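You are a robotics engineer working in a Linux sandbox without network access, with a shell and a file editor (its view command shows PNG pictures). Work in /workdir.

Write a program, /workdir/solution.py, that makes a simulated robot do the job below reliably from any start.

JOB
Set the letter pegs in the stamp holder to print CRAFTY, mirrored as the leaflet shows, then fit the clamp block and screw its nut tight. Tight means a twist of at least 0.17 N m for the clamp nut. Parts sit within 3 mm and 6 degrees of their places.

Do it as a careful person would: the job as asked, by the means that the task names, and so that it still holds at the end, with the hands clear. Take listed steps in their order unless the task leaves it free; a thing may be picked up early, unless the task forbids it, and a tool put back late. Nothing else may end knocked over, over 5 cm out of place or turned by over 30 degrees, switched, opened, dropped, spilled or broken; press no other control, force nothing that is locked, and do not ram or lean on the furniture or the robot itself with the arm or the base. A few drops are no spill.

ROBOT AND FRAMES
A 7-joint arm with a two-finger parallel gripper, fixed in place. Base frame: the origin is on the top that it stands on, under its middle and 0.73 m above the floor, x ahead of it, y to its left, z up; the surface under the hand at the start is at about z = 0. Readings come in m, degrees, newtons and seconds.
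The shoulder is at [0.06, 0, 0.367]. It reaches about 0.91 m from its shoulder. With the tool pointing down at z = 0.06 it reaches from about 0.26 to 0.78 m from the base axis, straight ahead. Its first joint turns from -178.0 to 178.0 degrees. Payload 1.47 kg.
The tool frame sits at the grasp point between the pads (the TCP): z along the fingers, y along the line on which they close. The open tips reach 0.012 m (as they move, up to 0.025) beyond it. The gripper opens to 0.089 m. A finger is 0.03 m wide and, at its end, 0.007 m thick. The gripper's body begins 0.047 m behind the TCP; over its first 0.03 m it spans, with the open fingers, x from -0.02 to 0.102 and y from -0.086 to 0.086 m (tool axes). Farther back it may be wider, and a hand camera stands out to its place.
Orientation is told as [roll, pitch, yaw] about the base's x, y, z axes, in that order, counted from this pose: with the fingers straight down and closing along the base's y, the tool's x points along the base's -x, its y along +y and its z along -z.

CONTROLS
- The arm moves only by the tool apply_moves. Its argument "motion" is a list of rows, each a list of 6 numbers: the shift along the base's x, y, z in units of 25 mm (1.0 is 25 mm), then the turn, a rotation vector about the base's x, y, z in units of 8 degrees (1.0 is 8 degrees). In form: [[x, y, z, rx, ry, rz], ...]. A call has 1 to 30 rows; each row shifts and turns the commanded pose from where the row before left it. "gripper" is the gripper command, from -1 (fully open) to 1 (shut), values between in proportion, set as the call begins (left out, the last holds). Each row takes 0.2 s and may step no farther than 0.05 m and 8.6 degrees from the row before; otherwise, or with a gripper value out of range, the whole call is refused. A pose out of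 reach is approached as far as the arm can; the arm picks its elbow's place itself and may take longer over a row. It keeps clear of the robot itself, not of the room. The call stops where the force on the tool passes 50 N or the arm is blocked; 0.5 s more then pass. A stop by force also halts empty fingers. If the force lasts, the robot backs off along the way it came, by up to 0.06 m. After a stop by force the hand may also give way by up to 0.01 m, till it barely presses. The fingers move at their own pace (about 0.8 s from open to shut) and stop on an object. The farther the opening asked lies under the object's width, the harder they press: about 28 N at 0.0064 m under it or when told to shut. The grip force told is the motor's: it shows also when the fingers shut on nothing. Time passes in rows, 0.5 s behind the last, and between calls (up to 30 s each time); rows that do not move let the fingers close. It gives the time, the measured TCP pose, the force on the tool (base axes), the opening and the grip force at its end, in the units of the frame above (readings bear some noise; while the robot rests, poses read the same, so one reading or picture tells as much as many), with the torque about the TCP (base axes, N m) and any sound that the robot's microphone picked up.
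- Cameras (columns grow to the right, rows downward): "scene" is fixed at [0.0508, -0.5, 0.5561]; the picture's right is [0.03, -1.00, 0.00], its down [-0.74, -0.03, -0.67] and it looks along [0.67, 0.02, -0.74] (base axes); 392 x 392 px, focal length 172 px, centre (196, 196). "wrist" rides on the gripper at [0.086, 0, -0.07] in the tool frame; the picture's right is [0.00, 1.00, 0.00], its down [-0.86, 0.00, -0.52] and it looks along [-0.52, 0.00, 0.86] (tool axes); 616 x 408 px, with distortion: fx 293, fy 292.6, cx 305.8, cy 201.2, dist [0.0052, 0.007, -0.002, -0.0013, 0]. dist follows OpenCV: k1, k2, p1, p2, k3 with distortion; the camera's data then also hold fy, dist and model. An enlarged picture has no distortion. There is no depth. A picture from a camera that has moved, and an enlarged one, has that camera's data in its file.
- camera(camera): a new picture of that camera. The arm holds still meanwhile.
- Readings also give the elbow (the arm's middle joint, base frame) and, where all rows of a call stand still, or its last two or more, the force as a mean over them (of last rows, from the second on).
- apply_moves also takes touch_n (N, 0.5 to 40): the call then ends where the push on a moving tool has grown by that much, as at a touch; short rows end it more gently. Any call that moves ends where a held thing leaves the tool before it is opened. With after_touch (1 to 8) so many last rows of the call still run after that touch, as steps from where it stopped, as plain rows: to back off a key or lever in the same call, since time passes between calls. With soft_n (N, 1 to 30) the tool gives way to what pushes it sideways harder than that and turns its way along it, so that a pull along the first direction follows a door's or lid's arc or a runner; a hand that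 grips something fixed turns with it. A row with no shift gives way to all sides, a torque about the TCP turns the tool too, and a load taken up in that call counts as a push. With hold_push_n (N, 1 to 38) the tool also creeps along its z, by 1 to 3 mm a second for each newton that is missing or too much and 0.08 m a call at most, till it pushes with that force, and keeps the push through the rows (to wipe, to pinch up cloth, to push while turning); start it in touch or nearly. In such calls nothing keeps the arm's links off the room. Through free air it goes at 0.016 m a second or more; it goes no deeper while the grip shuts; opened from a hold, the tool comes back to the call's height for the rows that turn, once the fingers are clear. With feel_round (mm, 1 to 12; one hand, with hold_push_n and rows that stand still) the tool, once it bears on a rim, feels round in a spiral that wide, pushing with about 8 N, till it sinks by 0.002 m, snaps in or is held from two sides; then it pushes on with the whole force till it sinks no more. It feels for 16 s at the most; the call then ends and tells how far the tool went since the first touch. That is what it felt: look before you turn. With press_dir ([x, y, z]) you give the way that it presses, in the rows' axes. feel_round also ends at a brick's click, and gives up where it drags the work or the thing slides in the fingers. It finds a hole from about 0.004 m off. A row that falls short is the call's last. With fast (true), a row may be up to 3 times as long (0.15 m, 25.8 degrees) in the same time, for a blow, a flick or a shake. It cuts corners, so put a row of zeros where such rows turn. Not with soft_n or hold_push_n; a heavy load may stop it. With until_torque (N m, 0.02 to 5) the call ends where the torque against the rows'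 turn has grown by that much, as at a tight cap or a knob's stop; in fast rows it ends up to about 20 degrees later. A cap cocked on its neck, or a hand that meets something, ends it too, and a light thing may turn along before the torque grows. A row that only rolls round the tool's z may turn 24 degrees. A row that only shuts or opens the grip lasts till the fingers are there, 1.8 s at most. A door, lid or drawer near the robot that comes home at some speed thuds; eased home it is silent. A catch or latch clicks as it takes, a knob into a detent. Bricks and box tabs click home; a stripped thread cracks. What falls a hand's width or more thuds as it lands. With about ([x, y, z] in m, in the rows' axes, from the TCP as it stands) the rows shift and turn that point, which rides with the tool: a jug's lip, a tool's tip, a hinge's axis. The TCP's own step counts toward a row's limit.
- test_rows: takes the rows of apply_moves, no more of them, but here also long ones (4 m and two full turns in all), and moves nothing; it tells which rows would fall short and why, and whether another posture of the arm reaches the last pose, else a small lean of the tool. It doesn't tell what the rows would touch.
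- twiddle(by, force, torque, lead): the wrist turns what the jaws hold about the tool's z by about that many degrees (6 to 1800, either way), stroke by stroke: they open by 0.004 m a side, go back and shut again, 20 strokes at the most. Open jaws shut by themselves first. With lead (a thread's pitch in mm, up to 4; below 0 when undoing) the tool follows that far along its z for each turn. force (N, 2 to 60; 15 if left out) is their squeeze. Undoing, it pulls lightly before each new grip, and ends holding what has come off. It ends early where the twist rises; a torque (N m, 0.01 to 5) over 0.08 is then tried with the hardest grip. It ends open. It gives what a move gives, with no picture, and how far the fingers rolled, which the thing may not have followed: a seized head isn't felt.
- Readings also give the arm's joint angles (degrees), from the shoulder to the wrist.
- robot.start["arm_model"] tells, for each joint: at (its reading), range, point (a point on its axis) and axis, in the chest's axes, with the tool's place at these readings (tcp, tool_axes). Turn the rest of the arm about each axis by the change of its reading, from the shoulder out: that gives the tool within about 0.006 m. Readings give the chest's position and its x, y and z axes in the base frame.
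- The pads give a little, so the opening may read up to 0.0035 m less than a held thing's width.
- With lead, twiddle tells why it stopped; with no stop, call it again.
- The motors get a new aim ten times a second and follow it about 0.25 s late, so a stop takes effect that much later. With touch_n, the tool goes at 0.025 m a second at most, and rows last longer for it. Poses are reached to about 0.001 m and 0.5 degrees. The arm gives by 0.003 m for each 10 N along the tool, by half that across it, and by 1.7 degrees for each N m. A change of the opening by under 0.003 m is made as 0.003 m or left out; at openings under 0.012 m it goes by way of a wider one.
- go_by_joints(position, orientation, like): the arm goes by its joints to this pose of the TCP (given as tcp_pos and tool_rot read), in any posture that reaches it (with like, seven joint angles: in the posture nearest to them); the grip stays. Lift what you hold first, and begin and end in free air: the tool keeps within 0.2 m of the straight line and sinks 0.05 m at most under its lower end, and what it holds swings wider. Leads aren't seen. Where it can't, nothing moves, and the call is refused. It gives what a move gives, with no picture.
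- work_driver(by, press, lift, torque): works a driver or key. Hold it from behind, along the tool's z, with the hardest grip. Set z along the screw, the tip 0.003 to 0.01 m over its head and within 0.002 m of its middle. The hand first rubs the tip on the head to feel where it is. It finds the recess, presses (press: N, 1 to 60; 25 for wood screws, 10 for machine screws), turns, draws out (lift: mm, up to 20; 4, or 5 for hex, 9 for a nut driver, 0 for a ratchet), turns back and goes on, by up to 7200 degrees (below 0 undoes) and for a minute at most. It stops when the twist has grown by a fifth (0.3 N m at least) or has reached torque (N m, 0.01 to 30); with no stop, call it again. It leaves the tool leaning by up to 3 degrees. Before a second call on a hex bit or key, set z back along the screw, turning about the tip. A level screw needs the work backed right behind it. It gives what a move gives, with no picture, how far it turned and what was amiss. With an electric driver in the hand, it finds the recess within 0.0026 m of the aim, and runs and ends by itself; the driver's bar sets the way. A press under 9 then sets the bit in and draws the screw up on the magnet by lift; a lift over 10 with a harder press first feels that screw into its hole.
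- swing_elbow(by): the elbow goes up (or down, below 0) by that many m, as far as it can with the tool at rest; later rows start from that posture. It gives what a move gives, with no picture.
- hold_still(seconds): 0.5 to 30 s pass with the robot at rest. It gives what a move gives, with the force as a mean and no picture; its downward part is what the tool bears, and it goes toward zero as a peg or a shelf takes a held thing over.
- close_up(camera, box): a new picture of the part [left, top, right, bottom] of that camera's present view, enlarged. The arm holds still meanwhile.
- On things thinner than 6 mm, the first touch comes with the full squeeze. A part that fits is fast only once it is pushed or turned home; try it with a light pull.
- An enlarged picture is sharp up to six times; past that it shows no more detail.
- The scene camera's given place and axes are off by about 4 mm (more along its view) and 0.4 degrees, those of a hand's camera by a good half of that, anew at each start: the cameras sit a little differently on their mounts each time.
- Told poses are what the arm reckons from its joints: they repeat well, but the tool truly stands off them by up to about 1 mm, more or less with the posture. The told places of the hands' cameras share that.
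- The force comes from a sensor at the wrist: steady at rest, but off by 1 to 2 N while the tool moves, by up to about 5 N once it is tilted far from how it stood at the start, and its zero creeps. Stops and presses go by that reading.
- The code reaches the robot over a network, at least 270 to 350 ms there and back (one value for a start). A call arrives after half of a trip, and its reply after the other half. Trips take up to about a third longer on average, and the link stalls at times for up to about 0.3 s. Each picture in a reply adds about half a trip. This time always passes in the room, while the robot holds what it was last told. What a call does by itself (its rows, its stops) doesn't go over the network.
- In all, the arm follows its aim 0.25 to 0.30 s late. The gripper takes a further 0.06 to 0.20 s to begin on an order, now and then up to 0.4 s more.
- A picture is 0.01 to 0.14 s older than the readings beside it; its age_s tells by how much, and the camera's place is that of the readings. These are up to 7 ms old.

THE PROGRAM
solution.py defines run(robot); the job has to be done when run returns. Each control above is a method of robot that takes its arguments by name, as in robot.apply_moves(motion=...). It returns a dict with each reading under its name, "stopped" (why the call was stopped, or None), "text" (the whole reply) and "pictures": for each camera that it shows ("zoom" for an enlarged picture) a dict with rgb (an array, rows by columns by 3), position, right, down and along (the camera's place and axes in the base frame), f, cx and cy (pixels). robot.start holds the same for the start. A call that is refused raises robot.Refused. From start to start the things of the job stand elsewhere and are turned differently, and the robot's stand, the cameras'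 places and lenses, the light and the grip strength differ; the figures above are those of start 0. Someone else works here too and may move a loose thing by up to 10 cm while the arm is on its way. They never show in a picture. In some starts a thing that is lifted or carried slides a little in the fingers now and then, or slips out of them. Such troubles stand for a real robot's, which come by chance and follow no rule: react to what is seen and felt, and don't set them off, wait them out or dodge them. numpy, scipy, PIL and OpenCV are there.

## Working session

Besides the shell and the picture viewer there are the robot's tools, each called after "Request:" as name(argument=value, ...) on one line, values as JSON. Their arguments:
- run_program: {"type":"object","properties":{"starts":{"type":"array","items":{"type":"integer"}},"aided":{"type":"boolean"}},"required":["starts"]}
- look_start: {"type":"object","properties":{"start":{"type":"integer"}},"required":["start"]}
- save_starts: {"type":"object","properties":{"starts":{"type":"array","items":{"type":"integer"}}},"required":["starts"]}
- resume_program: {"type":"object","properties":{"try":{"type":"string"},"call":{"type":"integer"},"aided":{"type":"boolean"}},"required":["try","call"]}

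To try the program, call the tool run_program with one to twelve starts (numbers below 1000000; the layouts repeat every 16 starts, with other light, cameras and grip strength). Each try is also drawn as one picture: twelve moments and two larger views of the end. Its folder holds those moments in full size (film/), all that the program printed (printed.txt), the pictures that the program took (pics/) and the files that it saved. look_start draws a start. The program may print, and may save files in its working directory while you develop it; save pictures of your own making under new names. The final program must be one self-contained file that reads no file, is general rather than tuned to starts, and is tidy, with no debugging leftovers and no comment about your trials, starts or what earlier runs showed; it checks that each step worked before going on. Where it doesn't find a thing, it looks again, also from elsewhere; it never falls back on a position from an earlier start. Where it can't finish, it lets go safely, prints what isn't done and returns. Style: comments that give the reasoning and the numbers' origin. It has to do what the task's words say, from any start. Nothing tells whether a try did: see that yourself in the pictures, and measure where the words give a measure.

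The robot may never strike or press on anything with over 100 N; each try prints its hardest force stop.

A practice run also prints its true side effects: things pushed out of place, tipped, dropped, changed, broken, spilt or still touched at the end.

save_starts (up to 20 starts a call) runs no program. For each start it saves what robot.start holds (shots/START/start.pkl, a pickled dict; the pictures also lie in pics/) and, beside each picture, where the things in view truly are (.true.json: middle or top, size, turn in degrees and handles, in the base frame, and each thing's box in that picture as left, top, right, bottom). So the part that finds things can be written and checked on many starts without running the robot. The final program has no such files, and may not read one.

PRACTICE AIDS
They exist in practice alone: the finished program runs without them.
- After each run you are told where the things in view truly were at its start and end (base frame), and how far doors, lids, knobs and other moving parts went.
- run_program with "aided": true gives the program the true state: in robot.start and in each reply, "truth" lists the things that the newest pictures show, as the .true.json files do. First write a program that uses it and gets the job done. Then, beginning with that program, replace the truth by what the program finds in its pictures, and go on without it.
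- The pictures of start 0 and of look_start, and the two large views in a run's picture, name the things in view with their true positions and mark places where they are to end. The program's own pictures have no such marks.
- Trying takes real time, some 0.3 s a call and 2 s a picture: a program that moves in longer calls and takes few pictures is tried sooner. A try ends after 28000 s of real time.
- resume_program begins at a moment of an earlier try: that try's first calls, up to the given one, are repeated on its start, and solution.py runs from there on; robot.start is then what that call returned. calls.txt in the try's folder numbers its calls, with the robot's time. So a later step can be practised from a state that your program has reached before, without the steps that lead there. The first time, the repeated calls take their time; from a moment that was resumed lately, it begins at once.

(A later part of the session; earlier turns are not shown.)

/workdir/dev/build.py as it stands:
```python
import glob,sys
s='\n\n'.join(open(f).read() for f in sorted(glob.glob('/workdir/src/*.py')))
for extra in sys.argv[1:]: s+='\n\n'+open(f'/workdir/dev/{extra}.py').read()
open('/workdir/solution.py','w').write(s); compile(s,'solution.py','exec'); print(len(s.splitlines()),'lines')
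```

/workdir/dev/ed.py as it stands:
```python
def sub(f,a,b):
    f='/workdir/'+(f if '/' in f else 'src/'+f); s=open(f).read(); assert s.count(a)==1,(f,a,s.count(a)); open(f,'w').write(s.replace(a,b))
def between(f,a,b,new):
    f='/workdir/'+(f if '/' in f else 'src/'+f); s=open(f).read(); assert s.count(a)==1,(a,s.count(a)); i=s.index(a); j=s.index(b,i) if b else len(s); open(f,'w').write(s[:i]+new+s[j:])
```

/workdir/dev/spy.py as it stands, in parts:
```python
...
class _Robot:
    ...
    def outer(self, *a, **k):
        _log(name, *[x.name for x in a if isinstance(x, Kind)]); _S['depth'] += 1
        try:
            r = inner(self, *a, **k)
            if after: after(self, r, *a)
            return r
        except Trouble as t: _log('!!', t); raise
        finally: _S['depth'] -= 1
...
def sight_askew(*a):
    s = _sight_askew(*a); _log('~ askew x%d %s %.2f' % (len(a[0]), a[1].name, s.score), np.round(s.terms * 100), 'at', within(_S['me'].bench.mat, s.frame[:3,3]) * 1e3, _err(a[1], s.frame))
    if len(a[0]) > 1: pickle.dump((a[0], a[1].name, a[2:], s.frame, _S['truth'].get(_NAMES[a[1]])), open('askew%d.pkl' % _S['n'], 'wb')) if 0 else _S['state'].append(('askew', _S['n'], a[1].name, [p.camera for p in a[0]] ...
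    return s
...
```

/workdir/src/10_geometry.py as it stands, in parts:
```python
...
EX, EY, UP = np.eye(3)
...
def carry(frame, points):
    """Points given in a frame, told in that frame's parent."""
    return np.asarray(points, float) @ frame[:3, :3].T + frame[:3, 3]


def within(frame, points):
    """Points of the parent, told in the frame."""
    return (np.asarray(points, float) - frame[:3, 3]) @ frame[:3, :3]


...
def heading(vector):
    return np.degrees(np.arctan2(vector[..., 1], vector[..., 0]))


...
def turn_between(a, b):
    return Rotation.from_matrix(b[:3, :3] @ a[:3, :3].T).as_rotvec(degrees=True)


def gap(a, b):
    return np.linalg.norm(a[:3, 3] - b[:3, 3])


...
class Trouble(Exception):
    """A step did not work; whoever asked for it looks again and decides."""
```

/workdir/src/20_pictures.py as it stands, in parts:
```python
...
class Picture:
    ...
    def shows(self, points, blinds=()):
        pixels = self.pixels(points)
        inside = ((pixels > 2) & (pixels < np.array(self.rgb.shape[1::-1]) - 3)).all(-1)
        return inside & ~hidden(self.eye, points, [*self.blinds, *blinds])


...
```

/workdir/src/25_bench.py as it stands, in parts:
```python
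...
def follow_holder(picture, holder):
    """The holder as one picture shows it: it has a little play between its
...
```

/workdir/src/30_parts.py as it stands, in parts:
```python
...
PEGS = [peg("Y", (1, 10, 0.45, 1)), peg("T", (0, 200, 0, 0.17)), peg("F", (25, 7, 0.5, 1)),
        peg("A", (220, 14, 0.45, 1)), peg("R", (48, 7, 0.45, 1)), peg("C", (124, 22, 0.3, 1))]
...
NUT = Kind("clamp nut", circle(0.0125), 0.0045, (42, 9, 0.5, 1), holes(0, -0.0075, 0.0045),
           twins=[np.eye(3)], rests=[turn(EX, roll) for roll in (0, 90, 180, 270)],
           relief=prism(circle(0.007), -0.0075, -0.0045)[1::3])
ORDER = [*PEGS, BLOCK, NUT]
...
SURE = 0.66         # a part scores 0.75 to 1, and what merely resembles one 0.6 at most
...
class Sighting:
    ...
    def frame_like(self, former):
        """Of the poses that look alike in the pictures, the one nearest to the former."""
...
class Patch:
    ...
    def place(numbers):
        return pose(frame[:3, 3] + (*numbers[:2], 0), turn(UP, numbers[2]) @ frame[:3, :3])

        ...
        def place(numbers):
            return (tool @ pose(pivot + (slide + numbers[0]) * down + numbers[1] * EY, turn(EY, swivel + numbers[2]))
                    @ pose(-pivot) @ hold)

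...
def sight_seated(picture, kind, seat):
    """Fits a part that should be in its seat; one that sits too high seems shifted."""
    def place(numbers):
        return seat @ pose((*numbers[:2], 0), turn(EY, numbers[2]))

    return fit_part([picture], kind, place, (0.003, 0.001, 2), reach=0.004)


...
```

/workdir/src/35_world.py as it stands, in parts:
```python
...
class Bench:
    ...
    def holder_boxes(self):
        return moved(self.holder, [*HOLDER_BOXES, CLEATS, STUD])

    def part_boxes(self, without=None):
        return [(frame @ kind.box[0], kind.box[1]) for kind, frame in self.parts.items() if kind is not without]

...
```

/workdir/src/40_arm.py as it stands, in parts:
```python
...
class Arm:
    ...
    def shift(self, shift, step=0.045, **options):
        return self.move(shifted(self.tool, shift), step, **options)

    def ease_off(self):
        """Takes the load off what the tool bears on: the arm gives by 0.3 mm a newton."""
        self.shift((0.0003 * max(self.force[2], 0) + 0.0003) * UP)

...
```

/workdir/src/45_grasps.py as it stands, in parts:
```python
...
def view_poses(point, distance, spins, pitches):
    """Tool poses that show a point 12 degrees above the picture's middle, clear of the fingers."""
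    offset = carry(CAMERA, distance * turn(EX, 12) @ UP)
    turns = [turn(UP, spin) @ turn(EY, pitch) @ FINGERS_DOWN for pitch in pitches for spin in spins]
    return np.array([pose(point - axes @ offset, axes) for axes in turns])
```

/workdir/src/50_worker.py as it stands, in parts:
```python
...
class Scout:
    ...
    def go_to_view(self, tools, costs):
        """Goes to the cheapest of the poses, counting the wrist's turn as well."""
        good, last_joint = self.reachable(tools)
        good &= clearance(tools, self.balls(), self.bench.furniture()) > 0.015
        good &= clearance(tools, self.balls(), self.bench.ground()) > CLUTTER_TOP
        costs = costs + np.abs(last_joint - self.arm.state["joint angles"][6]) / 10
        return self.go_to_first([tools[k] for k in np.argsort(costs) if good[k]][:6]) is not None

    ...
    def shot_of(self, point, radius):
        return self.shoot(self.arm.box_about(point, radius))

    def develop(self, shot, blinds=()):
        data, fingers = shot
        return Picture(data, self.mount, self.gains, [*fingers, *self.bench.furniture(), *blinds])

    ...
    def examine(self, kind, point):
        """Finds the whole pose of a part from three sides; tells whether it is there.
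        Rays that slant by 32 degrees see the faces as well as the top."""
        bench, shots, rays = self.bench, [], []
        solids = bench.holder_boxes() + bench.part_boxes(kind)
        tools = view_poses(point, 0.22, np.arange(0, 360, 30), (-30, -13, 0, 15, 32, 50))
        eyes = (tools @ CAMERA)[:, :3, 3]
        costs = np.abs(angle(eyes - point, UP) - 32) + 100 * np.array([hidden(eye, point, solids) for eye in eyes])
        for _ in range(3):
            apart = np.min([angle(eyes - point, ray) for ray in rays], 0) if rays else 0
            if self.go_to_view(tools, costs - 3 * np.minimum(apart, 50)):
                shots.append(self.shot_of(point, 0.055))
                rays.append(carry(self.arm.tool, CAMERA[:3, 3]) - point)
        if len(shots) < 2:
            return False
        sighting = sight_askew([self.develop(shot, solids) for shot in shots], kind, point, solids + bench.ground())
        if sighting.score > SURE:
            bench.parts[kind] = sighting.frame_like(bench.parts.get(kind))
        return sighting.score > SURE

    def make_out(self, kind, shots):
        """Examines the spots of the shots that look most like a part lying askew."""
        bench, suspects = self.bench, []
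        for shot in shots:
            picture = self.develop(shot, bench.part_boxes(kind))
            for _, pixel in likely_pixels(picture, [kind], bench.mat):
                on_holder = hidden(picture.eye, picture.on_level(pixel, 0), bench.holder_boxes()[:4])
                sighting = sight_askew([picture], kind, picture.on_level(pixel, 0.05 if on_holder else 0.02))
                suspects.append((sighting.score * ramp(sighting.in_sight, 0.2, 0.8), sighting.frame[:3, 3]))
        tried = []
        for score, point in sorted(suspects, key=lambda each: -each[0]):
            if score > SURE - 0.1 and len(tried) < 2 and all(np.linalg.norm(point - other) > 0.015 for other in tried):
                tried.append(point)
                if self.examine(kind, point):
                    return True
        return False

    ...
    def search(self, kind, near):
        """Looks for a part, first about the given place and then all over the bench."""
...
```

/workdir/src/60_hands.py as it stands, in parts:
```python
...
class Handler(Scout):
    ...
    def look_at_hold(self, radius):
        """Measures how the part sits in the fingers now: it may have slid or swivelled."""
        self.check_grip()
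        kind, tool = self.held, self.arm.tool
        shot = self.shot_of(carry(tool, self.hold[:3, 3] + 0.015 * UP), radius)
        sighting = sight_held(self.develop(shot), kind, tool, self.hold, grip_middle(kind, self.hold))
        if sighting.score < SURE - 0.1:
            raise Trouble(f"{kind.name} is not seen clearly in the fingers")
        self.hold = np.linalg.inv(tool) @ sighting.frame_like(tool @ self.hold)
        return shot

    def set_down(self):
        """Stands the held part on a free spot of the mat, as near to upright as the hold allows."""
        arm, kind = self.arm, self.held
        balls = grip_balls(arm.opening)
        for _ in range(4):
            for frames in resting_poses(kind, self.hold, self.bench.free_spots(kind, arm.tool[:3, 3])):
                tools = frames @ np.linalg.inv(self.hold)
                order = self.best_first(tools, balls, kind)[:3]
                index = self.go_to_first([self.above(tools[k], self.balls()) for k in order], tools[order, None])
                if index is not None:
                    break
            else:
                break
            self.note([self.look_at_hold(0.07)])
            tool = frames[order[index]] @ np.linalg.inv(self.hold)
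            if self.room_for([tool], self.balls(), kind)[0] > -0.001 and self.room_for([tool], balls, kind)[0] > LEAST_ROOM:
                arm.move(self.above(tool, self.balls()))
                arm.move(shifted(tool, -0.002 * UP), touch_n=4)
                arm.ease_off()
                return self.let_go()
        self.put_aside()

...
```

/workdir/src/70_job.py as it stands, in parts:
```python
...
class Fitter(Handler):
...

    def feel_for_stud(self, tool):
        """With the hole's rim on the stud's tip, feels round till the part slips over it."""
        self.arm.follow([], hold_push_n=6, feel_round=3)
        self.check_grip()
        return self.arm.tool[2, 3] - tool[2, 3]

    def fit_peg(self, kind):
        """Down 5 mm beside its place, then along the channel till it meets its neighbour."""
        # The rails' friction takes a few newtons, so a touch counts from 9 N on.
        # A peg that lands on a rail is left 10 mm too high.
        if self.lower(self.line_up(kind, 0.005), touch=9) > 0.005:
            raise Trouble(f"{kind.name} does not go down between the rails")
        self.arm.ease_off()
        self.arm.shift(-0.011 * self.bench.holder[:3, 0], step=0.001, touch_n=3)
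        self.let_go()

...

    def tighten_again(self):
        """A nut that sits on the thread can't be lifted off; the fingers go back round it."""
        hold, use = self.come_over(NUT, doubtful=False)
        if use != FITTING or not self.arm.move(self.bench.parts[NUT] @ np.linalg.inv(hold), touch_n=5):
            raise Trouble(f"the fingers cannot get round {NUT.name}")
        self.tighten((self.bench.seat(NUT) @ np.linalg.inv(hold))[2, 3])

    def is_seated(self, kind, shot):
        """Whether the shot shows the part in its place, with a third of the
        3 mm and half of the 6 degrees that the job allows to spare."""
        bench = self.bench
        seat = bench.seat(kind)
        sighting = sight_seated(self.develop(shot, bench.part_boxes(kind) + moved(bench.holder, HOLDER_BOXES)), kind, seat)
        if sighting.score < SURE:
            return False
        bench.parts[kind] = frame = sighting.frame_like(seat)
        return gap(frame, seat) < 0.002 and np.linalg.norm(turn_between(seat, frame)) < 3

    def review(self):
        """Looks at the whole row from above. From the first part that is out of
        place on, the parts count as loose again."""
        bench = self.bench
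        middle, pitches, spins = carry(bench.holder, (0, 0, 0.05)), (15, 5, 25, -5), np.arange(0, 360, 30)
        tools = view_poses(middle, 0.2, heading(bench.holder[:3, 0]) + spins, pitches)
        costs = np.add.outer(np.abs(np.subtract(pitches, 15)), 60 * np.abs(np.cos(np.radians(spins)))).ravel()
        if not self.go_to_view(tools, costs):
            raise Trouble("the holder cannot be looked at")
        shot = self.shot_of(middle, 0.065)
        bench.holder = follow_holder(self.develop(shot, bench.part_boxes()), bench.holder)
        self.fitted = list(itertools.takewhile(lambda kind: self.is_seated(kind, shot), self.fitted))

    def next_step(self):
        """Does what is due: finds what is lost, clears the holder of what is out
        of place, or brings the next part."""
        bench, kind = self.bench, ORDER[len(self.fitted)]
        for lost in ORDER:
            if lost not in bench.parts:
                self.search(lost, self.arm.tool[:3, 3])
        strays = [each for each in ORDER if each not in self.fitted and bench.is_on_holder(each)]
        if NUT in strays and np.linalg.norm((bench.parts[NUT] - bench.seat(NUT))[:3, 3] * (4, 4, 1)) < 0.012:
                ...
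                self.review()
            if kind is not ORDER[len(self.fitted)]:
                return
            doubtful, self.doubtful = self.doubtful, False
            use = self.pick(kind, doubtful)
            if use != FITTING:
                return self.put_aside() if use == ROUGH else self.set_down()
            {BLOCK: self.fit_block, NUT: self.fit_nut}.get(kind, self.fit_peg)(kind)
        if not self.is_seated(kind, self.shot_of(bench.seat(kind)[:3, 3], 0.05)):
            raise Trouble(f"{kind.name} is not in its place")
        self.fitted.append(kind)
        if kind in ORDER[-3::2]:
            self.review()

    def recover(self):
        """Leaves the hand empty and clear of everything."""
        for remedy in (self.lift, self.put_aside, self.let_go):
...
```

```bash
cd /workdir; awk -F'#' '{split($2,a," "); n=a[1]; if((n>=84&&n<=96)||(n>=216&&n<=230)||(n>=280&&n<=302)) print}' runs/016_start0/log.txt | grep "\. \|=\|~" | cut -d'#' -f2- | sed 's/  */ /g' | cut -c1-200
```

```text
85 . apply_moves {'touch_n': 5} z0.0480 w0.0340 F [-0.27, -0.02, -0.04] q7 -3 
86 . apply_moves {'gripper': 1.0} z0.0481 w0.0200 F [-0.3, 0.04, -0.02] q7 -3 
87 . apply_moves {'touch_n': 12} z0.1152 w0.0200 F [-0.15, 0.21, -0.25] q7 -3 
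90 ~ held 0.89 [ 86. 90. 8. 50. 100.] was [ 9. 0. 25.1] true [ 9.2 0. 23.9]
90 = hold [ 8.9 -0.9 24.5] swivel 0.7 err [-0.9 -0.3 0.5] dyaw 0.3 tilt 1/0
92 . apply_moves {'touch_n': 9} z0.0700 w0.0200 F [-1.02, 1.3, 3.71] q7 -131 
94 . apply_moves {'touch_n': 3} z0.0700 w0.0200 F [-0.3, 0.4, 0.7] q7 -131 stopped in row 5: touch; the commanded pose now li 
217 = clamp block 1.02 at [-156.2 -64.9 16. ] err [-1.4 -0.1 0. ] dyaw -0.3 tilt 0/0
217 = fitting w 20 hold [ 5. 0. 28.] pitch 0
219 . apply_moves {'touch_n': 5} z0.0439 w0.0340 F [0.1, 0.46, -0.29] q7 -97 
220 . apply_moves {'gripper': 1.0} z0.0439 w0.0200 F [-0.04, 0.43, -0.19] q7 -97 
221 . apply_moves {'touch_n': 12} z0.1112 w0.0200 F [0.11, 0.55, -0.32] q7 -103 
224 ~ held 0.88 [ 86. 100. 41. 50. 100.] was [ 5.1 0. 27.9] true [ 5.7 0.1 27.4]
224 = hold [ 5. -0.7 27.7] swivel 0.1 err [-0.8 -0.7 -0.3] dyaw -0.2 tilt 0/0
226 . apply_moves {'touch_n': 9} z0.0954 w0.0200 F [0.2, 0.5, -0.5] q7 -142 stopped in row 2: touch; the commanded pose now li 
227 . apply_moves {'hold_push_n': 6, 'feel_round': 3} z0.0653 w0.0200 F [-0.19, 1.19, 2.03] q7 -140 stopped in row 2: it sank and bears again, or is h {'the tool went since the first touch': [-0.0001,
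282 ~ held 0.81 [ 77. 94. 47. 50. 100.] was [-5.1 -0. 28.5] true [-5.4 -0.1 30. ]
282 = hold [-5. 0. 29.3] swivel -1.0 err [-0.1 -0.4 0.7] dyaw -0.3 tilt 1/2
284 . apply_moves {'touch_n': 9} z0.0676 w0.0200 F [-1.03, 1.38, 4.08] q7 23 
288 ~ seated 0.94 [ 93. 99. 12. 48. 100.]
288 = True [0.3 0.1 0. ] err [-0.5 -0.5 0.1] dyaw -0.3 tilt 0/0
293 = clamp nut 0.93 at [ 187.1 -174.5 7.5] err [ 0. -0.4 0. ] dyaw 38.2 tilt 0/0
293 = fitting w 25 hold [ 0. 0. 21.9] pitch 0
295 . apply_moves {'touch_n': 5} z0.0296 w0.0396 F [0.16, 0.57, -0.06] q7 90 
296 . apply_moves {'gripper': 1.0} z0.0297 w0.0248 F [0.27, 0.76, -0.04] q7 90 
297 . apply_moves {'touch_n': 12} z0.1029 w0.0248 F [0.19, 0.64, -0.39] q7 90 
300 ~ held 0.87 [ 94. 68. 2. 50. 100.] was [ 0. 0. 22.2] true [ 0.2 -0.5 24. ]
300 = hold [ 0.1 0.2 22. ] swivel -0.4 err [-0.7 -0.2 0.5] dyaw 37.6 tilt 0/1
302 . apply_moves {'touch_n': 4} z0.0835 w0.0248 F [0.0, 0.3, 0.3] q7 4 stopped in row 1: touch; the commanded pose now li 
```

```bash
cd /workdir; grep -h -o "the commanded pose now[^'\"]*" runs/015_start16/log.txt runs/013_start0/log.txt runs/00[67]*/printed.txt | sort | uniq -c | head -3; python - <<'EOF'
exec(open('/workdir/dev/ed.py').read())
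sub('60_hands.py','''        self.hold = np.linalg.inv(tool) @ sighting.frame_like(tool @ self.hold)
''','''        # The pads centre the part more truly than the picture shows.
        centred, self.hold = self.hold[1, 3], np.linalg.inv(tool) @ sighting.frame_like(tool @ self.hold)
        self.hold[1, 3] = centred
''')
sub('40_arm.py','+ 0.0003) * UP','+ 0.0006) * UP')
sub('70_job.py','''        self.arm.shift(-0.011 * self.bench.holder[:3, 0], step=0.001, touch_n=3)
''','''        for _ in range(3):
            # Rubbing on a rail can pass for the touch, so it counts only near the seat.
            missing = within(self.bench.seat(kind), (self.arm.tool @ self.hold)[:3, 3])[0]
            if missing > 0.0008:
                self.arm.shift(-(missing + 0.004) * self.bench.holder[:3, 0], step=0.001, touch_n=4)
''')
between('70_job.py','    def is_seated(','    def next_step','''    def is_seated(self, kind, shot):
        """Whether the shot shows the part in its place. Of the 3 mm and 6 degrees
        that the job allows, 0.7 mm and 2 degrees are kept for the picture's error.
        The stud hides the dark holes, so the block and the nut score lower here."""
        bench = self.bench
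        seat = bench.seat(kind)
        sighting = sight_seated(self.develop(shot, bench.part_boxes(kind) + bench.holder_boxes()), kind, seat)
        if sighting.score < SURE - 0.12:
            return False
        bench.parts[kind] = frame = sighting.frame_like(seat)
        return gap(frame, seat) < 0.0023 and np.linalg.norm(turn_between(seat, frame)) < 4

    def review(self):
        """Looks at the whole row from above, and if in doubt from a second side.
        From the first part that is out of place on, the parts count as loose again."""
        bench, seated = self.bench, set()
        middle, spins = carry(bench.holder, (0, 0, 0.05)), np.arange(0, 360, 30)
        for pitches in ((15, 5, 25), (-5, -15, 35)):
            tools = view_poses(middle, 0.2, heading(bench.holder[:3, 0]) + spins, pitches)
            costs = np.add.outer((0, 10, 20), 60 * np.abs(np.cos(np.radians(spins)))).ravel()
            if len(seated) < len(self.fitted) and self.go_to_view(tools, costs):
                shot = self.shot_of(middle, 0.065)
                bench.holder = follow_holder(self.develop(shot, bench.part_boxes()), bench.holder)
                seated |= {kind for kind in self.fitted if kind not in seated and self.is_seated(kind, shot)}
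        self.fitted = list(itertools.takewhile(seated.__contains__, self.fitted))

''')
sub('70_job.py','''        if not self.is_seated(kind, self.shot_of(bench.seat(kind)[:3, 3], 0.05)):
            raise Trouble(f"{kind.name} is not in its place")
        self.fitted.append(kind)
        if kind in ORDER[-3::2]:
            self.review()
''','''        self.fitted.append(kind)
        if kind in (PEGS[-1], NUT) or not self.is_seated(kind, self.shot_of(bench.seat(kind)[:3, 3], 0.05)):
            self.review()
        if kind not in self.fitted:
            raise Trouble(f"{ORDER[len(self.fitted)].name} is not in its place")
''')
EOF
cat > dev/rep.py <<'EOF'
# summary of tries: rep.py first_run_number [v]
import glob,sys,re
for d in sorted(glob.glob('/workdir/runs/*')):
    n=int(d.split('/')[-1][:3])
    if n<int(sys.argv[1]) or (len(sys.argv)>2 and n>int(sys.argv[2])): continue
    try: L=open(d+'/log.txt').read().splitlines()
    except Exception: continue
    out=[]; last=''
    for l in L:
        m=re.match(r'\s*[\d.]+ #(\d+)\s+(.*)',l)
        if not m: continue
        c,t=m.groups()
        if t.startswith('pick '): cur=t.split()[-1]
        if t.startswith('!!') and t!=last: out.append(f'#{c} {t[:60]}')
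        if t.startswith(('= turning','= rough')): out.append(f'#{c} {cur} {t[2:7]} {t.split()[3]} p{t.split()[-1]}')
        if t.startswith(('search','make_out','feel_for','put_aside','tighten_again')): out.append(f'#{c} {t}')
        if t.startswith('= False'): out.append(f'#{c} {t[:26]}')
        if t.startswith('~ held'):
            v=re.findall(r'\[([^\]]*)\]',t)
            if len(v)>2:
                a,b=[[float(x) for x in q.split()] for q in v[1:3]]
                if abs(a[0]-b[0])>2.5 or abs(a[2]-b[2])>3.2: out.append(f'#{c} SLID {cur} {b[0]-a[0]:.0f},{b[2]-a[2]:.0f}')
            if float(t.split()[2])<.72: out.append(f'#{c} {cur} {t[:11]}')
        if t.startswith('= hold') and abs(float(t.split('swivel')[1].split()[0]))>4 and not any('turn' in o for o in out[-3:]): out.append(f'#{c} {cur} '+t[t.index('swivel'):][:12])
        if t.startswith('~ askew x') and t[9]!='1' and float(re.search(r' (-?\d\.\d\d) ',t).group(1))<.75: out.append(f'#{c} {t[:32]}')
        last=t
    print(d.split('/')[-1],L[-1].split()[0],'s:','; '.join(out)[:900])
EOF
cat > dev/lg.sh <<'EOF'
# lg.sh RUN from to
awk -F'#' -v a=$2 -v b=$3 '{split($2,x," "); n=x[1]; if(n>=a&&n<=b) print}' /workdir/runs/$1*/log.txt | cut -d'#' -f2- | sed 's/  */ /g; s/apply_moves//; s/; the commanded.*//' | grep -v "^[0-9]* \(note\|let_go\|look_at_hold\|is_seated\|line_up\|come_over\)" | cut -c1-170
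EOF
python dev/build.py spy
```

```text
     25 the commanded pose now lies on the row
1840 lines
```

Request:
run_program(starts=[1,2,3,4], aided=true)

```text
start 1: the program ran to its end; ended at 2255 s after 1293 calls; force stops 0; side effects: none; picture: runs/017_start1/film.png
truly, at the start (base frame, m): red letter peg middle [0.293, -0.673, 0.01], turned -180.0 degrees; white letter peg middle [0.157, -0.491, 0.024], turned 155.0 degrees; orange letter peg middle [0.352, -0.602, 0.024], turned -128.0 degrees; blue letter peg middle [0.282, -0.069, 0.024], turned -34.0 degrees; yellow letter peg middle [0.204, -0.237, 0.024], turned -16.0 degrees; green letter peg middle [0.388, -0.179, 0.024], turned 149.0 degrees; clamp block middle [0.195, -0.55, 0.016], turned 34.0 degrees; clamp nut middle [0.337, -0.672, 0.006], turned 24.0 degrees; pink letter peg middle [0.21, -0.495, 0.024], turned -90.0 degrees; stamp holder middle [0.28, -0.355, 0.033], turned -90.0 degrees; stamp project board middle [0.28, -0.355, 0.007], turned -90.0 degrees; stamp leaflet middle [0.544, -0.327, 0.133], turned -87.0 degrees; purple letter peg middle [0.35, -0.125, 0.024], turned 0.0 degrees
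truly, at the end (base frame, m): red letter peg middle [0.281, -0.281, 0.02], turned -90.0 degrees; white letter peg middle [0.281, -0.299, 0.024], turned -88.0 degrees; clamp block middle [0.304, -0.506, 0.042], turned -109.0 degrees; clamp nut middle [0.306, -0.52, 0.063], turned 112.0 degrees; stamp project board middle [0.28, -0.355, 0.007], turned -90.0 degrees
Setback: the way was cut short (stopped in row 9: the held thing left the tool; the commanded pose is now the measured one).
While freeing the hand: clamp block is not in the fingers.
Setback: clamp nut does not go onto the stud.
Setback: peg C is not seen in the same place twice.
Setback: peg Y is not in its place.
Setback: the hand cannot get at peg Y.
Setback: the hand cannot get at peg Y.
Setback: peg Y is nowhere to be seen.
Setback: peg Y is not in the fingers.
Setback: peg Y is nowhere to be seen.
Setback: peg Y is nowhere to be seen.
Setback: peg Y is nowhere to be seen.
Setback: peg Y is nowhere to be seen.
Not done: peg Y, peg T, peg F, peg A, peg R, peg C, clamp block, clamp nut.
t 2255 cpu 392 calls 1293

start 2: the program ran to its end; ended at 907 s after 382 calls; force stops 0; side effects: none; picture: runs/017_start2/film.png
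truly, at the start (base frame, m): red letter peg middle [0.122, -0.558, 0.024], turned 54.0 degrees; white letter peg middle [0.198, -0.162, 0.024], turned 171.0 degrees; orange letter peg middle [0.328, -0.481, 0.024], turned -20.0 degrees; blue letter peg middle [0.188, -0.325, 0.024], turned -22.0 degrees; yellow letter peg middle [0.35, -0.614, 0.024], turned -36.0 degrees; green letter peg middle [0.285, -0.5, 0.024], turned 143.0 degrees; clamp block middle [0.385, -0.301, 0.01], turned -85.0 degrees; clamp nut middle [0.15, -0.385, 0.012], turned 139.0 degrees; pink letter peg middle [0.16, -0.545, 0.024], turned -90.0 degrees; stamp holder middle [0.23, -0.405, 0.033], turned -90.0 degrees; stamp project board middle [0.23, -0.405, 0.007], turned -90.0 degrees
truly, at the end (base frame, m): red letter peg middle [0.231, -0.337, 0.046], turned -90.0 degrees; white letter peg middle [0.231, -0.353, 0.046], turned -90.0 degrees; orange letter peg middle [0.231, -0.368, 0.046], turned -90.0 degrees; blue letter peg middle [0.231, -0.384, 0.046], turned -90.0 degrees; yellow letter peg middle [0.231, -0.4, 0.046], turned -90.0 degrees; green letter peg middle [0.23, -0.416, 0.046], turned -90.0 degrees; clamp block middle [0.23, -0.452, 0.038], turned -91.0 degrees; clamp nut middle [0.23, -0.465, 0.054], turned -29.0 degrees; stamp holder middle [0.23, -0.405, 0.033], turned -90.0 degrees; stamp project board middle [0.23, -0.405, 0.007], turned -90.0 degrees; pink letter peg middle [0.16, -0.545, 0.024], turned -90.0 degrees; stamp leaflet middle [0.496, -0.332, 0.133], turned -91.0 degrees; purple letter peg middle [0.3, -0.175, 0.024], turned 0.0 degrees; sample on an easel middle [0.51, -0.777, 0.119], turned -102.0 degrees
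The stamp is set and its nut is tight.
t 906 cpu 42 calls 382

start 3: the program ran to its end; ended at 1179 s after 492 calls; force stops 0; side effects: none; picture: runs/017_start3/film.png
truly, at the start (base frame, m): red letter peg middle [0.747, -0.062, 0.018], turned -26.0 degrees; white letter peg middle [0.431, 0.042, 0.024], turned 1.0 degrees; orange letter peg middle [0.669, -0.154, 0.024], turned 134.0 degrees; blue letter peg middle [0.625, 0.073, 0.01], turned -70.0 degrees; yellow letter peg middle [0.842, -0.24, 0.018], turned 128.0 degrees; green letter peg middle [0.432, -0.103, 0.024], turned -115.0 degrees; clamp block middle [0.71, -0.14, 0.016], turned -36.0 degrees; clamp nut middle [0.571, 0.032, 0.012], turned 62.0 degrees; purple letter peg middle [0.407, 0.159, 0.024], turned 45.0 degrees; stamp holder middle [0.52, -0.053, 0.033], turned -45.0 degrees; stamp leaflet middle [0.718, 0.145, 0.133], turned -45.0 degrees; stamp project board middle [0.52, -0.053, 0.007], turned -45.0 degrees; pink letter peg middle [0.569, -0.202, 0.024], turned -45.0 degrees
truly, at the end (base frame, m): red letter peg middle [0.472, -0.004, 0.046], turned -45.0 degrees; white letter peg middle [0.483, -0.016, 0.046], turned -45.0 degrees; orange letter peg middle [0.494, -0.027, 0.046], turned -45.0 degrees; blue letter peg middle [0.506, -0.038, 0.046], turned -45.0 degrees; yellow letter peg middle [0.517, -0.049, 0.046], turned -45.0 degrees; green letter peg middle [0.528, -0.061, 0.046], turned -45.0 degrees; clamp block middle [0.552, -0.086, 0.038], turned -45.0 degrees; clamp nut middle [0.562, -0.095, 0.054], turned -51.0 degrees; stamp holder middle [0.519, -0.053, 0.033], turned -45.0 degrees; stamp project board middle [0.52, -0.053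, 0.007], turned -45.0 degrees; pink letter peg middle [0.569, -0.202, 0.024], turned -45.0 degrees; stamp leaflet middle [0.718, 0.145, 0.133], turned -45.0 degrees; purple letter peg middle [0.407, 0.159, 0.024], turned 45.0 degrees; sample on an easel middle [0.981, -0.118, 0.119], turned -57.0 degrees
Setback: peg A is not seen clearly in the fingers.
Setback: clamp nut does not come tight.
The stamp is set and its nut is tight.
t 1179 cpu 45 calls 492

start 4: the program ran to its end; ended at 817 s after 361 calls; force stops 0; side effects: none; picture: runs/017_start4/film.png
truly, at the start (base frame, m): red letter peg middle [0.446, -0.447, 0.018], turned -4.0 degrees; white letter peg middle [0.405, -0.14, 0.024], turned -59.0 degrees; orange letter peg middle [0.108, -0.29, 0.018], turned -81.0 degrees; blue letter peg middle [0.39, -0.073, 0.024], turned 59.0 degrees; clamp block middle [0.249, -0.093, 0.016], turned 6.0 degrees; purple letter peg middle [0.35, -0.075, 0.024], turned 0.0 degrees; stamp leaflet middle [0.572, -0.333, 0.133], turned -91.0 degrees; stamp holder middle [0.28, -0.305, 0.033], turned -90.0 degrees; stamp project board middle [0.28, -0.305, 0.007], turned -90.0 degrees
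truly, at the end (base frame, m): red letter peg middle [0.281, -0.236, 0.046], turned -90.0 degrees; white letter peg middle [0.281, -0.252, 0.046], turned -90.0 degrees; orange letter peg middle [0.281, -0.268, 0.046], turned -90.0 degrees; blue letter peg middle [0.28, -0.284, 0.046], turned -90.0 degrees; yellow letter peg middle [0.28, -0.3, 0.046], turned -90.0 degrees; green letter peg middle [0.28, -0.316, 0.046], turned -91.0 degrees; clamp block middle [0.28, -0.351, 0.038], turned -91.0 degrees; clamp nut middle [0.28, -0.364, 0.054], turned -55.0 degrees; stamp holder middle [0.28, -0.304, 0.033], turned -90.0 degrees; stamp project board middle [0.28, -0.305, 0.007], turned -90.0 degrees; pink letter peg middle [0.21, -0.445, 0.024], turned -90.0 degrees; purple letter peg middle [0.35, -0.075, 0.024], turned 0.0 degrees; stamp leaflet middle [0.572, -0.333, 0.133], turned -91.0 degrees
Setback: the way was cut short (stopped in row 17: the held thing left the tool; the commanded pose is now the measured one).
While freeing the hand: peg Y is not in the fingers.
Setback: peg F is not in the fingers.
Setback: peg R is not in the fingers.
The stamp is set and its nut is tight.
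t 816 cpu 35 calls 361
```

```bash
cd /workdir; python dev/rep.py 17
```

```text
017_start1 2250.1 s: #45 Y turni 16 p10; #70 Y turni 16 p20; #78 Y ~ held 0.70; #225 !! the way was cut short (stopped in row 9: the held thing l; #225 put_aside; #229 !! clamp block is not in the fingers; #231 search clamp block; #263 feel_for_stud; #281 nut turni 25 p10; #305 SLID nut -2,3; #307 feel_for_stud; #308 !! clamp nut does not go onto the stud; #309 put_aside; #316 search clamp nut; #323 = False [-0.7 -0.7  0. ] e; #323 = False [-1.  -0.6  0. ] e; #323 = False [-1.2 -0.7  0. ] e; #323 = False [-1.4 -0.7  0. ] e; #323 = False [-1.8 -0.7  0. ] e; #323 = False [-2.  -0.7  0. ] e; #323 = False [0.6 0.1 0. ] err ; #326 = False [-0.7 -0.7  0. ] e; #326 = False [-1.  -0.6  0. ] e; #326 = False [-1.2 -0.7  0. ] e; #326 = False [-1.4 -0.7  0. ] e; #326 = False [-1.8 -0.7  0. ] e; #326 = False [-2.  -0.7  0. ] e; #326 = False [0.6 0.1 0. ] err ; #335 ~ askew x3 peg C -0.09 [29.  1. ; #335 search peg C; #33
017_start2 906.5 s: #34 Y turni 16 p0; #69 T turni 16 p10; #123 A turni 20 p0; #218 search clamp block; #240 block turni 50 p0; #270 block turni 50 p20; #296 ~ askew x3 clamp block 0.74 [ 93; #301 block turni 50 p20; #330 block turni 50 p20; #355 feel_for_stud
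017_start3 1178.6 s: #73 F turni 16 p0; #112 ~ askew x3 peg A 0.68 [ 73.  92.; #116 A turni 16 p0; #123 A ~ held 0.56; #137 ~ askew x3 peg A 0.71 [ 75.  98.; #141 A turni 16 p0; #148 SLID A -3,1; #148 A ~ held 0.56; #152 A ~ held 0.52; #152 !! peg A is not seen clearly in the fingers; #152 put_aside; #160 search peg A; #176 ~ askew x3 peg A 0.68 [ 70.  98.; #180 A turni 16 p0; #187 A ~ held 0.59; #201 ~ askew x3 peg A 0.70 [ 75.  97.; #205 A turni 16 p0; #212 A ~ held 0.59; #231 A turni 36 p0; #238 A ~ held 0.68; #252 ~ askew x3 peg A 0.74 [ 81.  99.; #257 A turni 36 p0; #278 ~ askew x3 peg A 0.74 [ 80.  99.; #283 A turni 36 p0; #304 ~ askew x3 peg A 0.74 [ 82.  99.; #308 A turni 16 p0; #335 A turni 16 p20; #370 R turni 20 p50; #434 feel_for_stud; #439 = False [-1.6  1.3  0. ] e; #466 !! clamp nut does not come tight; #468 tighten_again; #479 ~ askew x3 clamp nut 0.69 [ 75. 
017_start4 816.5 s: #41 !! the way was cut short (stopped in row 17: the held thing ; #41 put_aside; #46 !! peg Y is not in the fingers; #48 search peg Y; #75 ~ askew x3 peg Y 0.74 [ 83.  94.; #80 Y turni 20 p50; #88 Y ~ held 0.68; #146 !! peg F is not in the fingers; #148 search peg F; #218 R turni 20 p20; #222 !! peg R is not in the fingers; #224 search peg R; #262 R turni 20 p20; #333 feel_for_stud
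```

View /workdir/runs/017_start1/film.png

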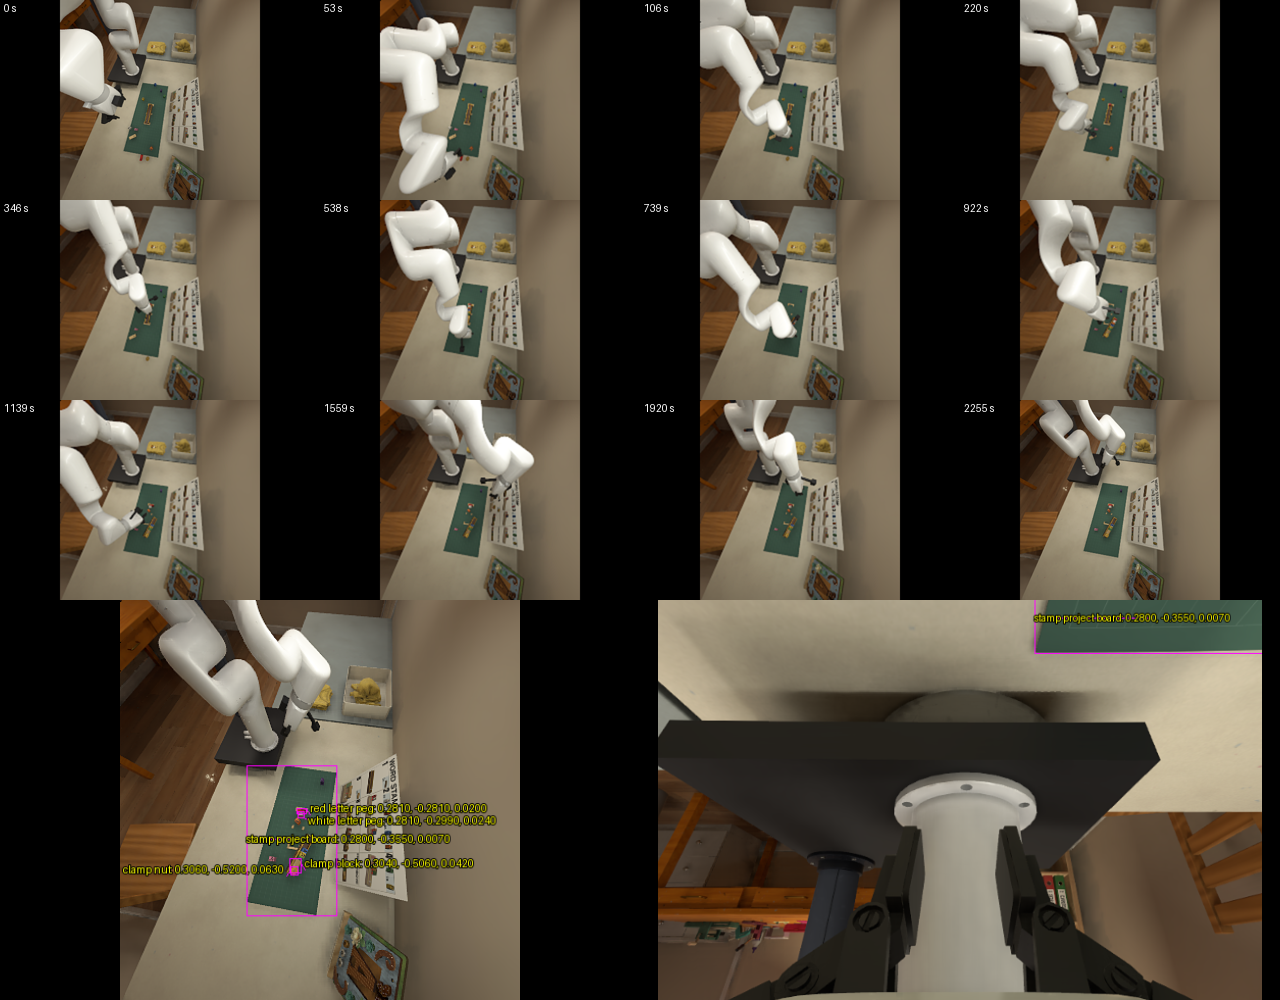

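```bash
cd /workdir; sh dev/lg.sh 017_start1 264 316; echo; sh dev/lg.sh 017_start3 455 492 | grep -v "seated\|True"
```

```text
264 .  {'hold_push_n': 6, 'feel_round': 3} z0.0653 w0.0200 F [-1.17, 0.19, 1.55] q7 -132 stopped in row 2: it sank and bears again, or is h {'the tool went since the firs
268 ~ seated 0.85 [100. 100. 1. 0. 55.]
268 = True [0.9 0.3 0. ] err [-0.6 -0.1 -0.1] dyaw 0.3 tilt 0/180
268 next_step
268 pick clamp nut
268 examine clamp nut
277 ~ askew x3 clamp nut 0.91 [ 85. 98. 0. 150. 100.] at [317.4 56.7 8.1] err [-1. -0.7 0.6] dyaw -89.1 tilt 1/0
281 = clamp nut 0.93 at [318.2 57.1 8.1] err [-0.6 -1.5 0.6] dyaw -22.2 tilt 1/0
281 = turning w 25 hold [-10. 0. 20.9] pitch 10
283 .  {'touch_n': 5} z0.0305 w0.0384 F [-1.04, -0.07, -0.22] q7 25 
284 .  {'gripper': 1.0} z0.0306 w0.0248 F [-0.99, 0.06, -0.17] q7 25 
285 .  {'touch_n': 12} z0.1030 w0.0248 F [-1.15, -0.01, -0.6] q7 24 
285 set_down
288 ~ held 0.82 [ 84. 74. 9. 50. 100.] was [-9.8 0. 21.1] true [-11.4 -0.2 23.4]
288 = hold [-9.7 0. 20.6] swivel 9.5 err [ 0. -1.2 1.5] dyaw -15.9 tilt 1/0
290 .  {'touch_n': 4} z0.0367 w0.0248 F [-1.1, 0.0, 0.2] q7 9 stopped in row 3: touch
293 next_step
293 pick clamp nut
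298 = clamp nut 0.91 at [159.5 8.8 15.4] err [-1.8 -0.8 1.9] dyaw -14.1 tilt 0/0
298 = fitting w 25 hold [ 0. 0. 21.9] pitch 0
300 .  {'touch_n': 5} z0.0367 w0.0388 F [-0.87, -0.06, -0.16] q7 86 
301 .  {'gripper': 1.0} z0.0368 w0.0239 F [-0.89, -0.02, -0.04] q7 86 
302 .  {'touch_n': 12} z0.1019 w0.0239 F [-0.71, 0.0, -0.49] q7 88 
302 fit_nut clamp nut
305 ~ held 0.84 [ 89. 67. 2. 50. 100.] was [ 0.3 0. 21.4] true [-1.8 0.2 24.6]
305 = hold [ 0.3 0. 21.8] swivel -1.4 err [ 1.3 -1.8 1.3] dyaw -14.9 tilt 2/1
307 .  {'touch_n': 4} z0.0894 w0.0239 F [-0.9, -0.1, -0.3] q7 0 stopped in row 1: touch
307 feel_for_stud
308 .  {'hold_push_n': 6, 'feel_round': 3} z0.0844 w0.0239 F [-0.66, -0.45, 5.26] q7 0 stopped in row 2: it sank and bears again, or is h {'the tool went since the first 
308 !! clamp nut does not go onto the stud
308 !! clamp nut does not go onto the stud
308 recover
309 .  {'touch_n': 12} z0.1022 w0.0239 F [-0.95, -0.06, -2.37] q7 -0 
309 put_aside
312 .  {'touch_n': 3} z0.0908 w0.0239 F [-0.6, 0.1, -1.7] q7 13 stopped in row 2: touch
316 next_step
316 search clamp nut

455 .  {'touch_n': 4} z0.0838 w0.0249 F [0.1, -0.4, 0.7] q7 2 stopped in row 1: touch
455 tighten
456 . twiddle {'by': 720, 'lead': 1.0, 'torque': 0.25} z0.0833 w0.0380 F [-0.29, -0.44, 0.83] q7 156 {'fingers rolled': 720.0, 'strokes': 5}
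457 . twiddle {'by': 720, 'lead': 1.0, 'torque': 0.25} z0.0826 w0.0380 F [-0.42, -0.53, 0.84] q7 156 {'fingers rolled': 720.0, 'strokes': 5}
458 . twiddle {'by': 720, 'lead': 1.0, 'torque': 0.25} z0.0818 w0.0377 F [-0.71, -0.29, 0.77] q7 156 {'fingers rolled': 720.0, 'strokes': 5}
459 . twiddle {'by': 720, 'lead': 1.0, 'torque': 0.25} z0.0816 w0.0368 F [-0.46, -0.28, 0.67] q7 19 the twist at the wrist rose to the torque asked fo {'fingers rolled': 
460 . twiddle {'by': 720, 'lead': 1.0, 'torque': 0.25} z0.0851 w0.0000 F [-0.65, -0.37, 0.87] q7 -7 the grip shut on nothing {'fingers rolled': 29.0, 'strokes': 1}
461 . twiddle {'by': 720, 'lead': 1.0, 'torque': 0.25} z0.0851 w0.0000 F [-0.68, -0.36, 0.88] q7 -7 the jaws are shut, and hold nothing {'fingers rolled': 0.0, 'strokes':
462 . twiddle {'by': 720, 'lead': 1.0, 'torque': 0.25} z0.0851 w0.0000 F [-0.67, -0.35, 0.86] q7 -7 the jaws are shut, and hold nothing {'fingers rolled': 0.0, 'strokes':
463 . twiddle {'by': 720, 'lead': 1.0, 'torque': 0.25} z0.0851 w0.0000 F [-0.7, -0.37, 0.86] q7 -7 the jaws are shut, and hold nothing {'fingers rolled': 0.0, 'strokes': 
464 . twiddle {'by': 720, 'lead': 1.0, 'torque': 0.25} z0.0851 w0.0000 F [-0.66, -0.39, 0.82] q7 -7 the jaws are shut, and hold nothing {'fingers rolled': 0.0, 'strokes':
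465 . twiddle {'by': 720, 'lead': 1.0, 'torque': 0.25} z0.0851 w0.0000 F [-0.7, -0.35, 0.8] q7 -7 the jaws are shut, and hold nothing {'fingers rolled': 0.0, 'strokes': 0
466 !! clamp nut does not come tight
466 !! clamp nut does not come tight
466 !! clamp nut does not come tight
466 recover
468 next_step
468 tighten_again
468 examine clamp nut
479 ~ askew x3 clamp nut 0.69 [ 75. 90. 14. 6. 100.] at [59.3 0.6 56.4] err [-0.7 -0.7 0.9] dyaw 156.5 tilt 1/0
483 = clamp nut 0.79 at [59.4 1. 56.4] err [-0.4 -0.4 0.9] dyaw -57.1 tilt 1/0
483 = fitting w 25 hold [ 0. 0. 21.9] pitch 1
484 .  {'touch_n': 5} z0.0782 w0.0389 F [-0.76, -0.46, 0.74] q7 -84 
484 tighten
485 . twiddle {'by': 720, 'lead': 1.0, 'torque': 0.25} z0.0780 w0.0377 F [-0.79, -0.5, 0.76] q7 61 the twist at the wrist rose to the torque asked fo {'fingers rolled': 3
486 . twiddle {'by': 720, 'lead': 1.0, 'torque': 0.25} z0.0782 w0.0377 F [-0.83, -0.41, 0.85] q7 13 the twist at the wrist rose to the torque asked fo {'fingers rolled': 
487 . twiddle {'by': 720, 'lead': 1.0, 'torque': 0.25} z0.0778 w0.0377 F [-0.85, -0.5, 0.92] q7 40 the twist at the wrist rose to the torque asked fo {'fingers rolled': 2
488 review
```

```bash
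cd /workdir
grep -h -o "first touch': [^]]*]" runs/01[67]*/log.txt | tr '\n' ' '; grep -h -o "rolled': [0-9.]*" runs/017_start[234]/log.txt | cut -d' ' -f2 | tr '\n' ' '; echo; sh dev/lg.sh 017_start2 218 345 | grep "=\|~" | grep -v "= peg\|nut"; sh dev/lg.sh 017_start4 138 150 | grep -v "= clamp"; sh dev/lg.sh 017_start4 214 222
```

```text
first touch': [-0.0001, 0.0005, -0.0304] first touch': [0.0005, 0.0, -0.0303] first touch': [0.0006, -0.0012, -0.0001] first touch': [-0.0012, 0.0012, -0.0308] first touch': [0.0006, 0.0013, -0.001] first touch': [0.0003, 0.0003, -0.0011] 720.0 720.0 674.0 1.0 720.0 720.0 720.0 10.0 29.0 0.0 0.0 0.0 0.0 0.0 301.0 179.0 21.0 720.0 720.0 720.0 1.0 22.0 
231 ~ askew x3 clamp block 0.75 [ 91. 100. 1. -18. 100.] at [-105.1 154.3 10.7] err [0.4 0.5 0.7] dyaw -0.5 tilt 90/90
236 = clamp block 0.80 at [-104.9 153.9 10.7] err [0.1 0.3 0.7] dyaw 179.5 tilt 0/90
240 = clamp block 0.80 at [-104.9 153.9 10.7] err [-0. 0.3 0.7] dyaw 179.5 tilt 0/90
240 = turning w 50 hold [-8. 0. 20.6] pitch 0
247 ~ held 0.76 [ 68. 94. 48. 50. 100.] was [-8. 0. 20.9] true [-7.7 0.6 21.3]
247 = hold [-8.1 0. 21.3] swivel 1.4 err [ 0.4 -0.6 -0. ] dyaw 179.9 tilt 1/90
256 = clamp block 0.87 at [-141. 89.5 17.2] err [ 0.7 -0.4 1.2] dyaw 179.6 tilt 90/90
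265 ~ askew x3 clamp block 0.83 [ 96. 98. 0. 5. 100.] at [-141.3 89.6 16.7] err [ 0.9 -0.1 0.7] dyaw -0.3 tilt 90/90
270 = clamp block 0.88 at [-141.3 89.6 16.7] err [ 0.8 -0.1 0.7] dyaw -0.3 tilt 90/90
270 = turning w 50 hold [-8. 0. 22.6] pitch 20
279 ~ held 0.73 [ 58. 98. 18. 47. 100.] was [-7.6 0. 22.4] true [-7.2 -1. 22.9]
279 = hold [-4.7 0. 21.3] swivel 69.9 err [ 1.1 -0.4 3. ] dyaw -0.0 tilt 0/179
282 ~ held 0.78 [ 65. 100. 29. 50. 100.] was [-4.7 0. 21.3] true [-6.5 -0.6 22.5]
282 = hold [-4.8 0. 21. ] swivel 70.0 err [0.3 2.2 0.8] dyaw 0.1 tilt 90/89
296 ~ askew x3 clamp block 0.74 [ 93. 100. 0. -22. 100.] at [-137.9 91.3 16.5] err [0.5 0.5 0.5] dyaw -0.3 tilt 90/90
301 = clamp block 0.89 at [-137.5 91.4 16.5] err [0.6 0.1 0.5] dyaw -0.4 tilt 90/90
301 = turning w 50 hold [-8. 0. 22.6] pitch 20
308 ~ held 0.77 [ 63. 99. 22. 48. 100.] was [-8. 0. 22.8] true [-7.4 -0.1 23.4]
308 = hold [-4.8 0. 21.7] swivel 69.5 err [ 0.2 -0.7 3.1] dyaw -0.2 tilt 0/180
311 ~ held 0.80 [ 68. 100. 28. 50. 100.] was [-4.8 0. 21.7] true [-7.3 0.3 23. ]
311 = hold [-5.1 0. 20.7] swivel 69.6 err [-0.8 2.7 1.4] dyaw 0.2 tilt 90/90
325 ~ askew x3 clamp block 0.76 [ 93. 100. 1. -17. 100.] at [-136.6 91.9 16.7] err [1.1 0.2 0.7] dyaw -0.5 tilt 90/90
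330 = clamp block 0.86 at [-136.8 92. 16.7] err [1.2 0.3 0.7] dyaw -0.4 tilt 90/90
330 = turning w 50 hold [-8. 0. 22.6] pitch 20
337 ~ held 0.72 [ 56. 99. 23. 46. 100.] was [-8.6 0. 22.9] true [-8.8 -0.7 24.2]
337 = hold [-5.7 0. 21.8] swivel 69.5 err [ 0.9 -0.9 3.8] dyaw 0.2 tilt 0/180
138 ~ seated 0.98 [ 98. 97. 3. 50. 100.]
138 = True [0. 0.1 0. ] err [0.1 0.6 0.3] dyaw -0.1 tilt 0/0
138 next_step
138 pick peg F
142 = peg F 1.00 at [ -15.5 -172.6 17. ] err [-0.1 0.5 0. ] dyaw -0.0 tilt 0/0
142 = fitting w 20 hold [-9.5 -0. 25. ] pitch 0
144 .  {'touch_n': 5} z0.0416 w0.0338 F [0.75, 0.24, -0.15] q7 34 
145 .  {'gripper': 1.0} z0.0416 w0.0202 F [0.67, 0.26, -0.07] q7 34 
146 .  {'touch_n': 12} z0.0964 w0.0000 F [0.8, 0.0, -0.2] q7 9 stopped in row 2: the held thing left the tool; th 
146 !! peg F is not in the fingers
146 !! peg F is not in the fingers
146 recover
148 next_step
148 search peg F
218 = peg R 0.98 at [ 274.5 -155. 8.9] err [0.8 0.2 0.9] dyaw -108.7 tilt 90/90
218 = turning w 20 hold [-2. 0. 25.] pitch 20
220 .  {'touch_n': 5} z0.0313 w0.0338 F [0.55, 0.17, 0.07] q7 66 
221 .  {'gripper': 1.0} z0.0313 w0.0000 F [0.55, 0.22, 0.2] q7 66 
222 .  {'touch_n': 12} z0.1035 w0.0000 F [0.87, 0.22, -0.26] q7 68 
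222 !! peg R is not in the fingers
222 !! peg R is not in the fingers
222 recover
```

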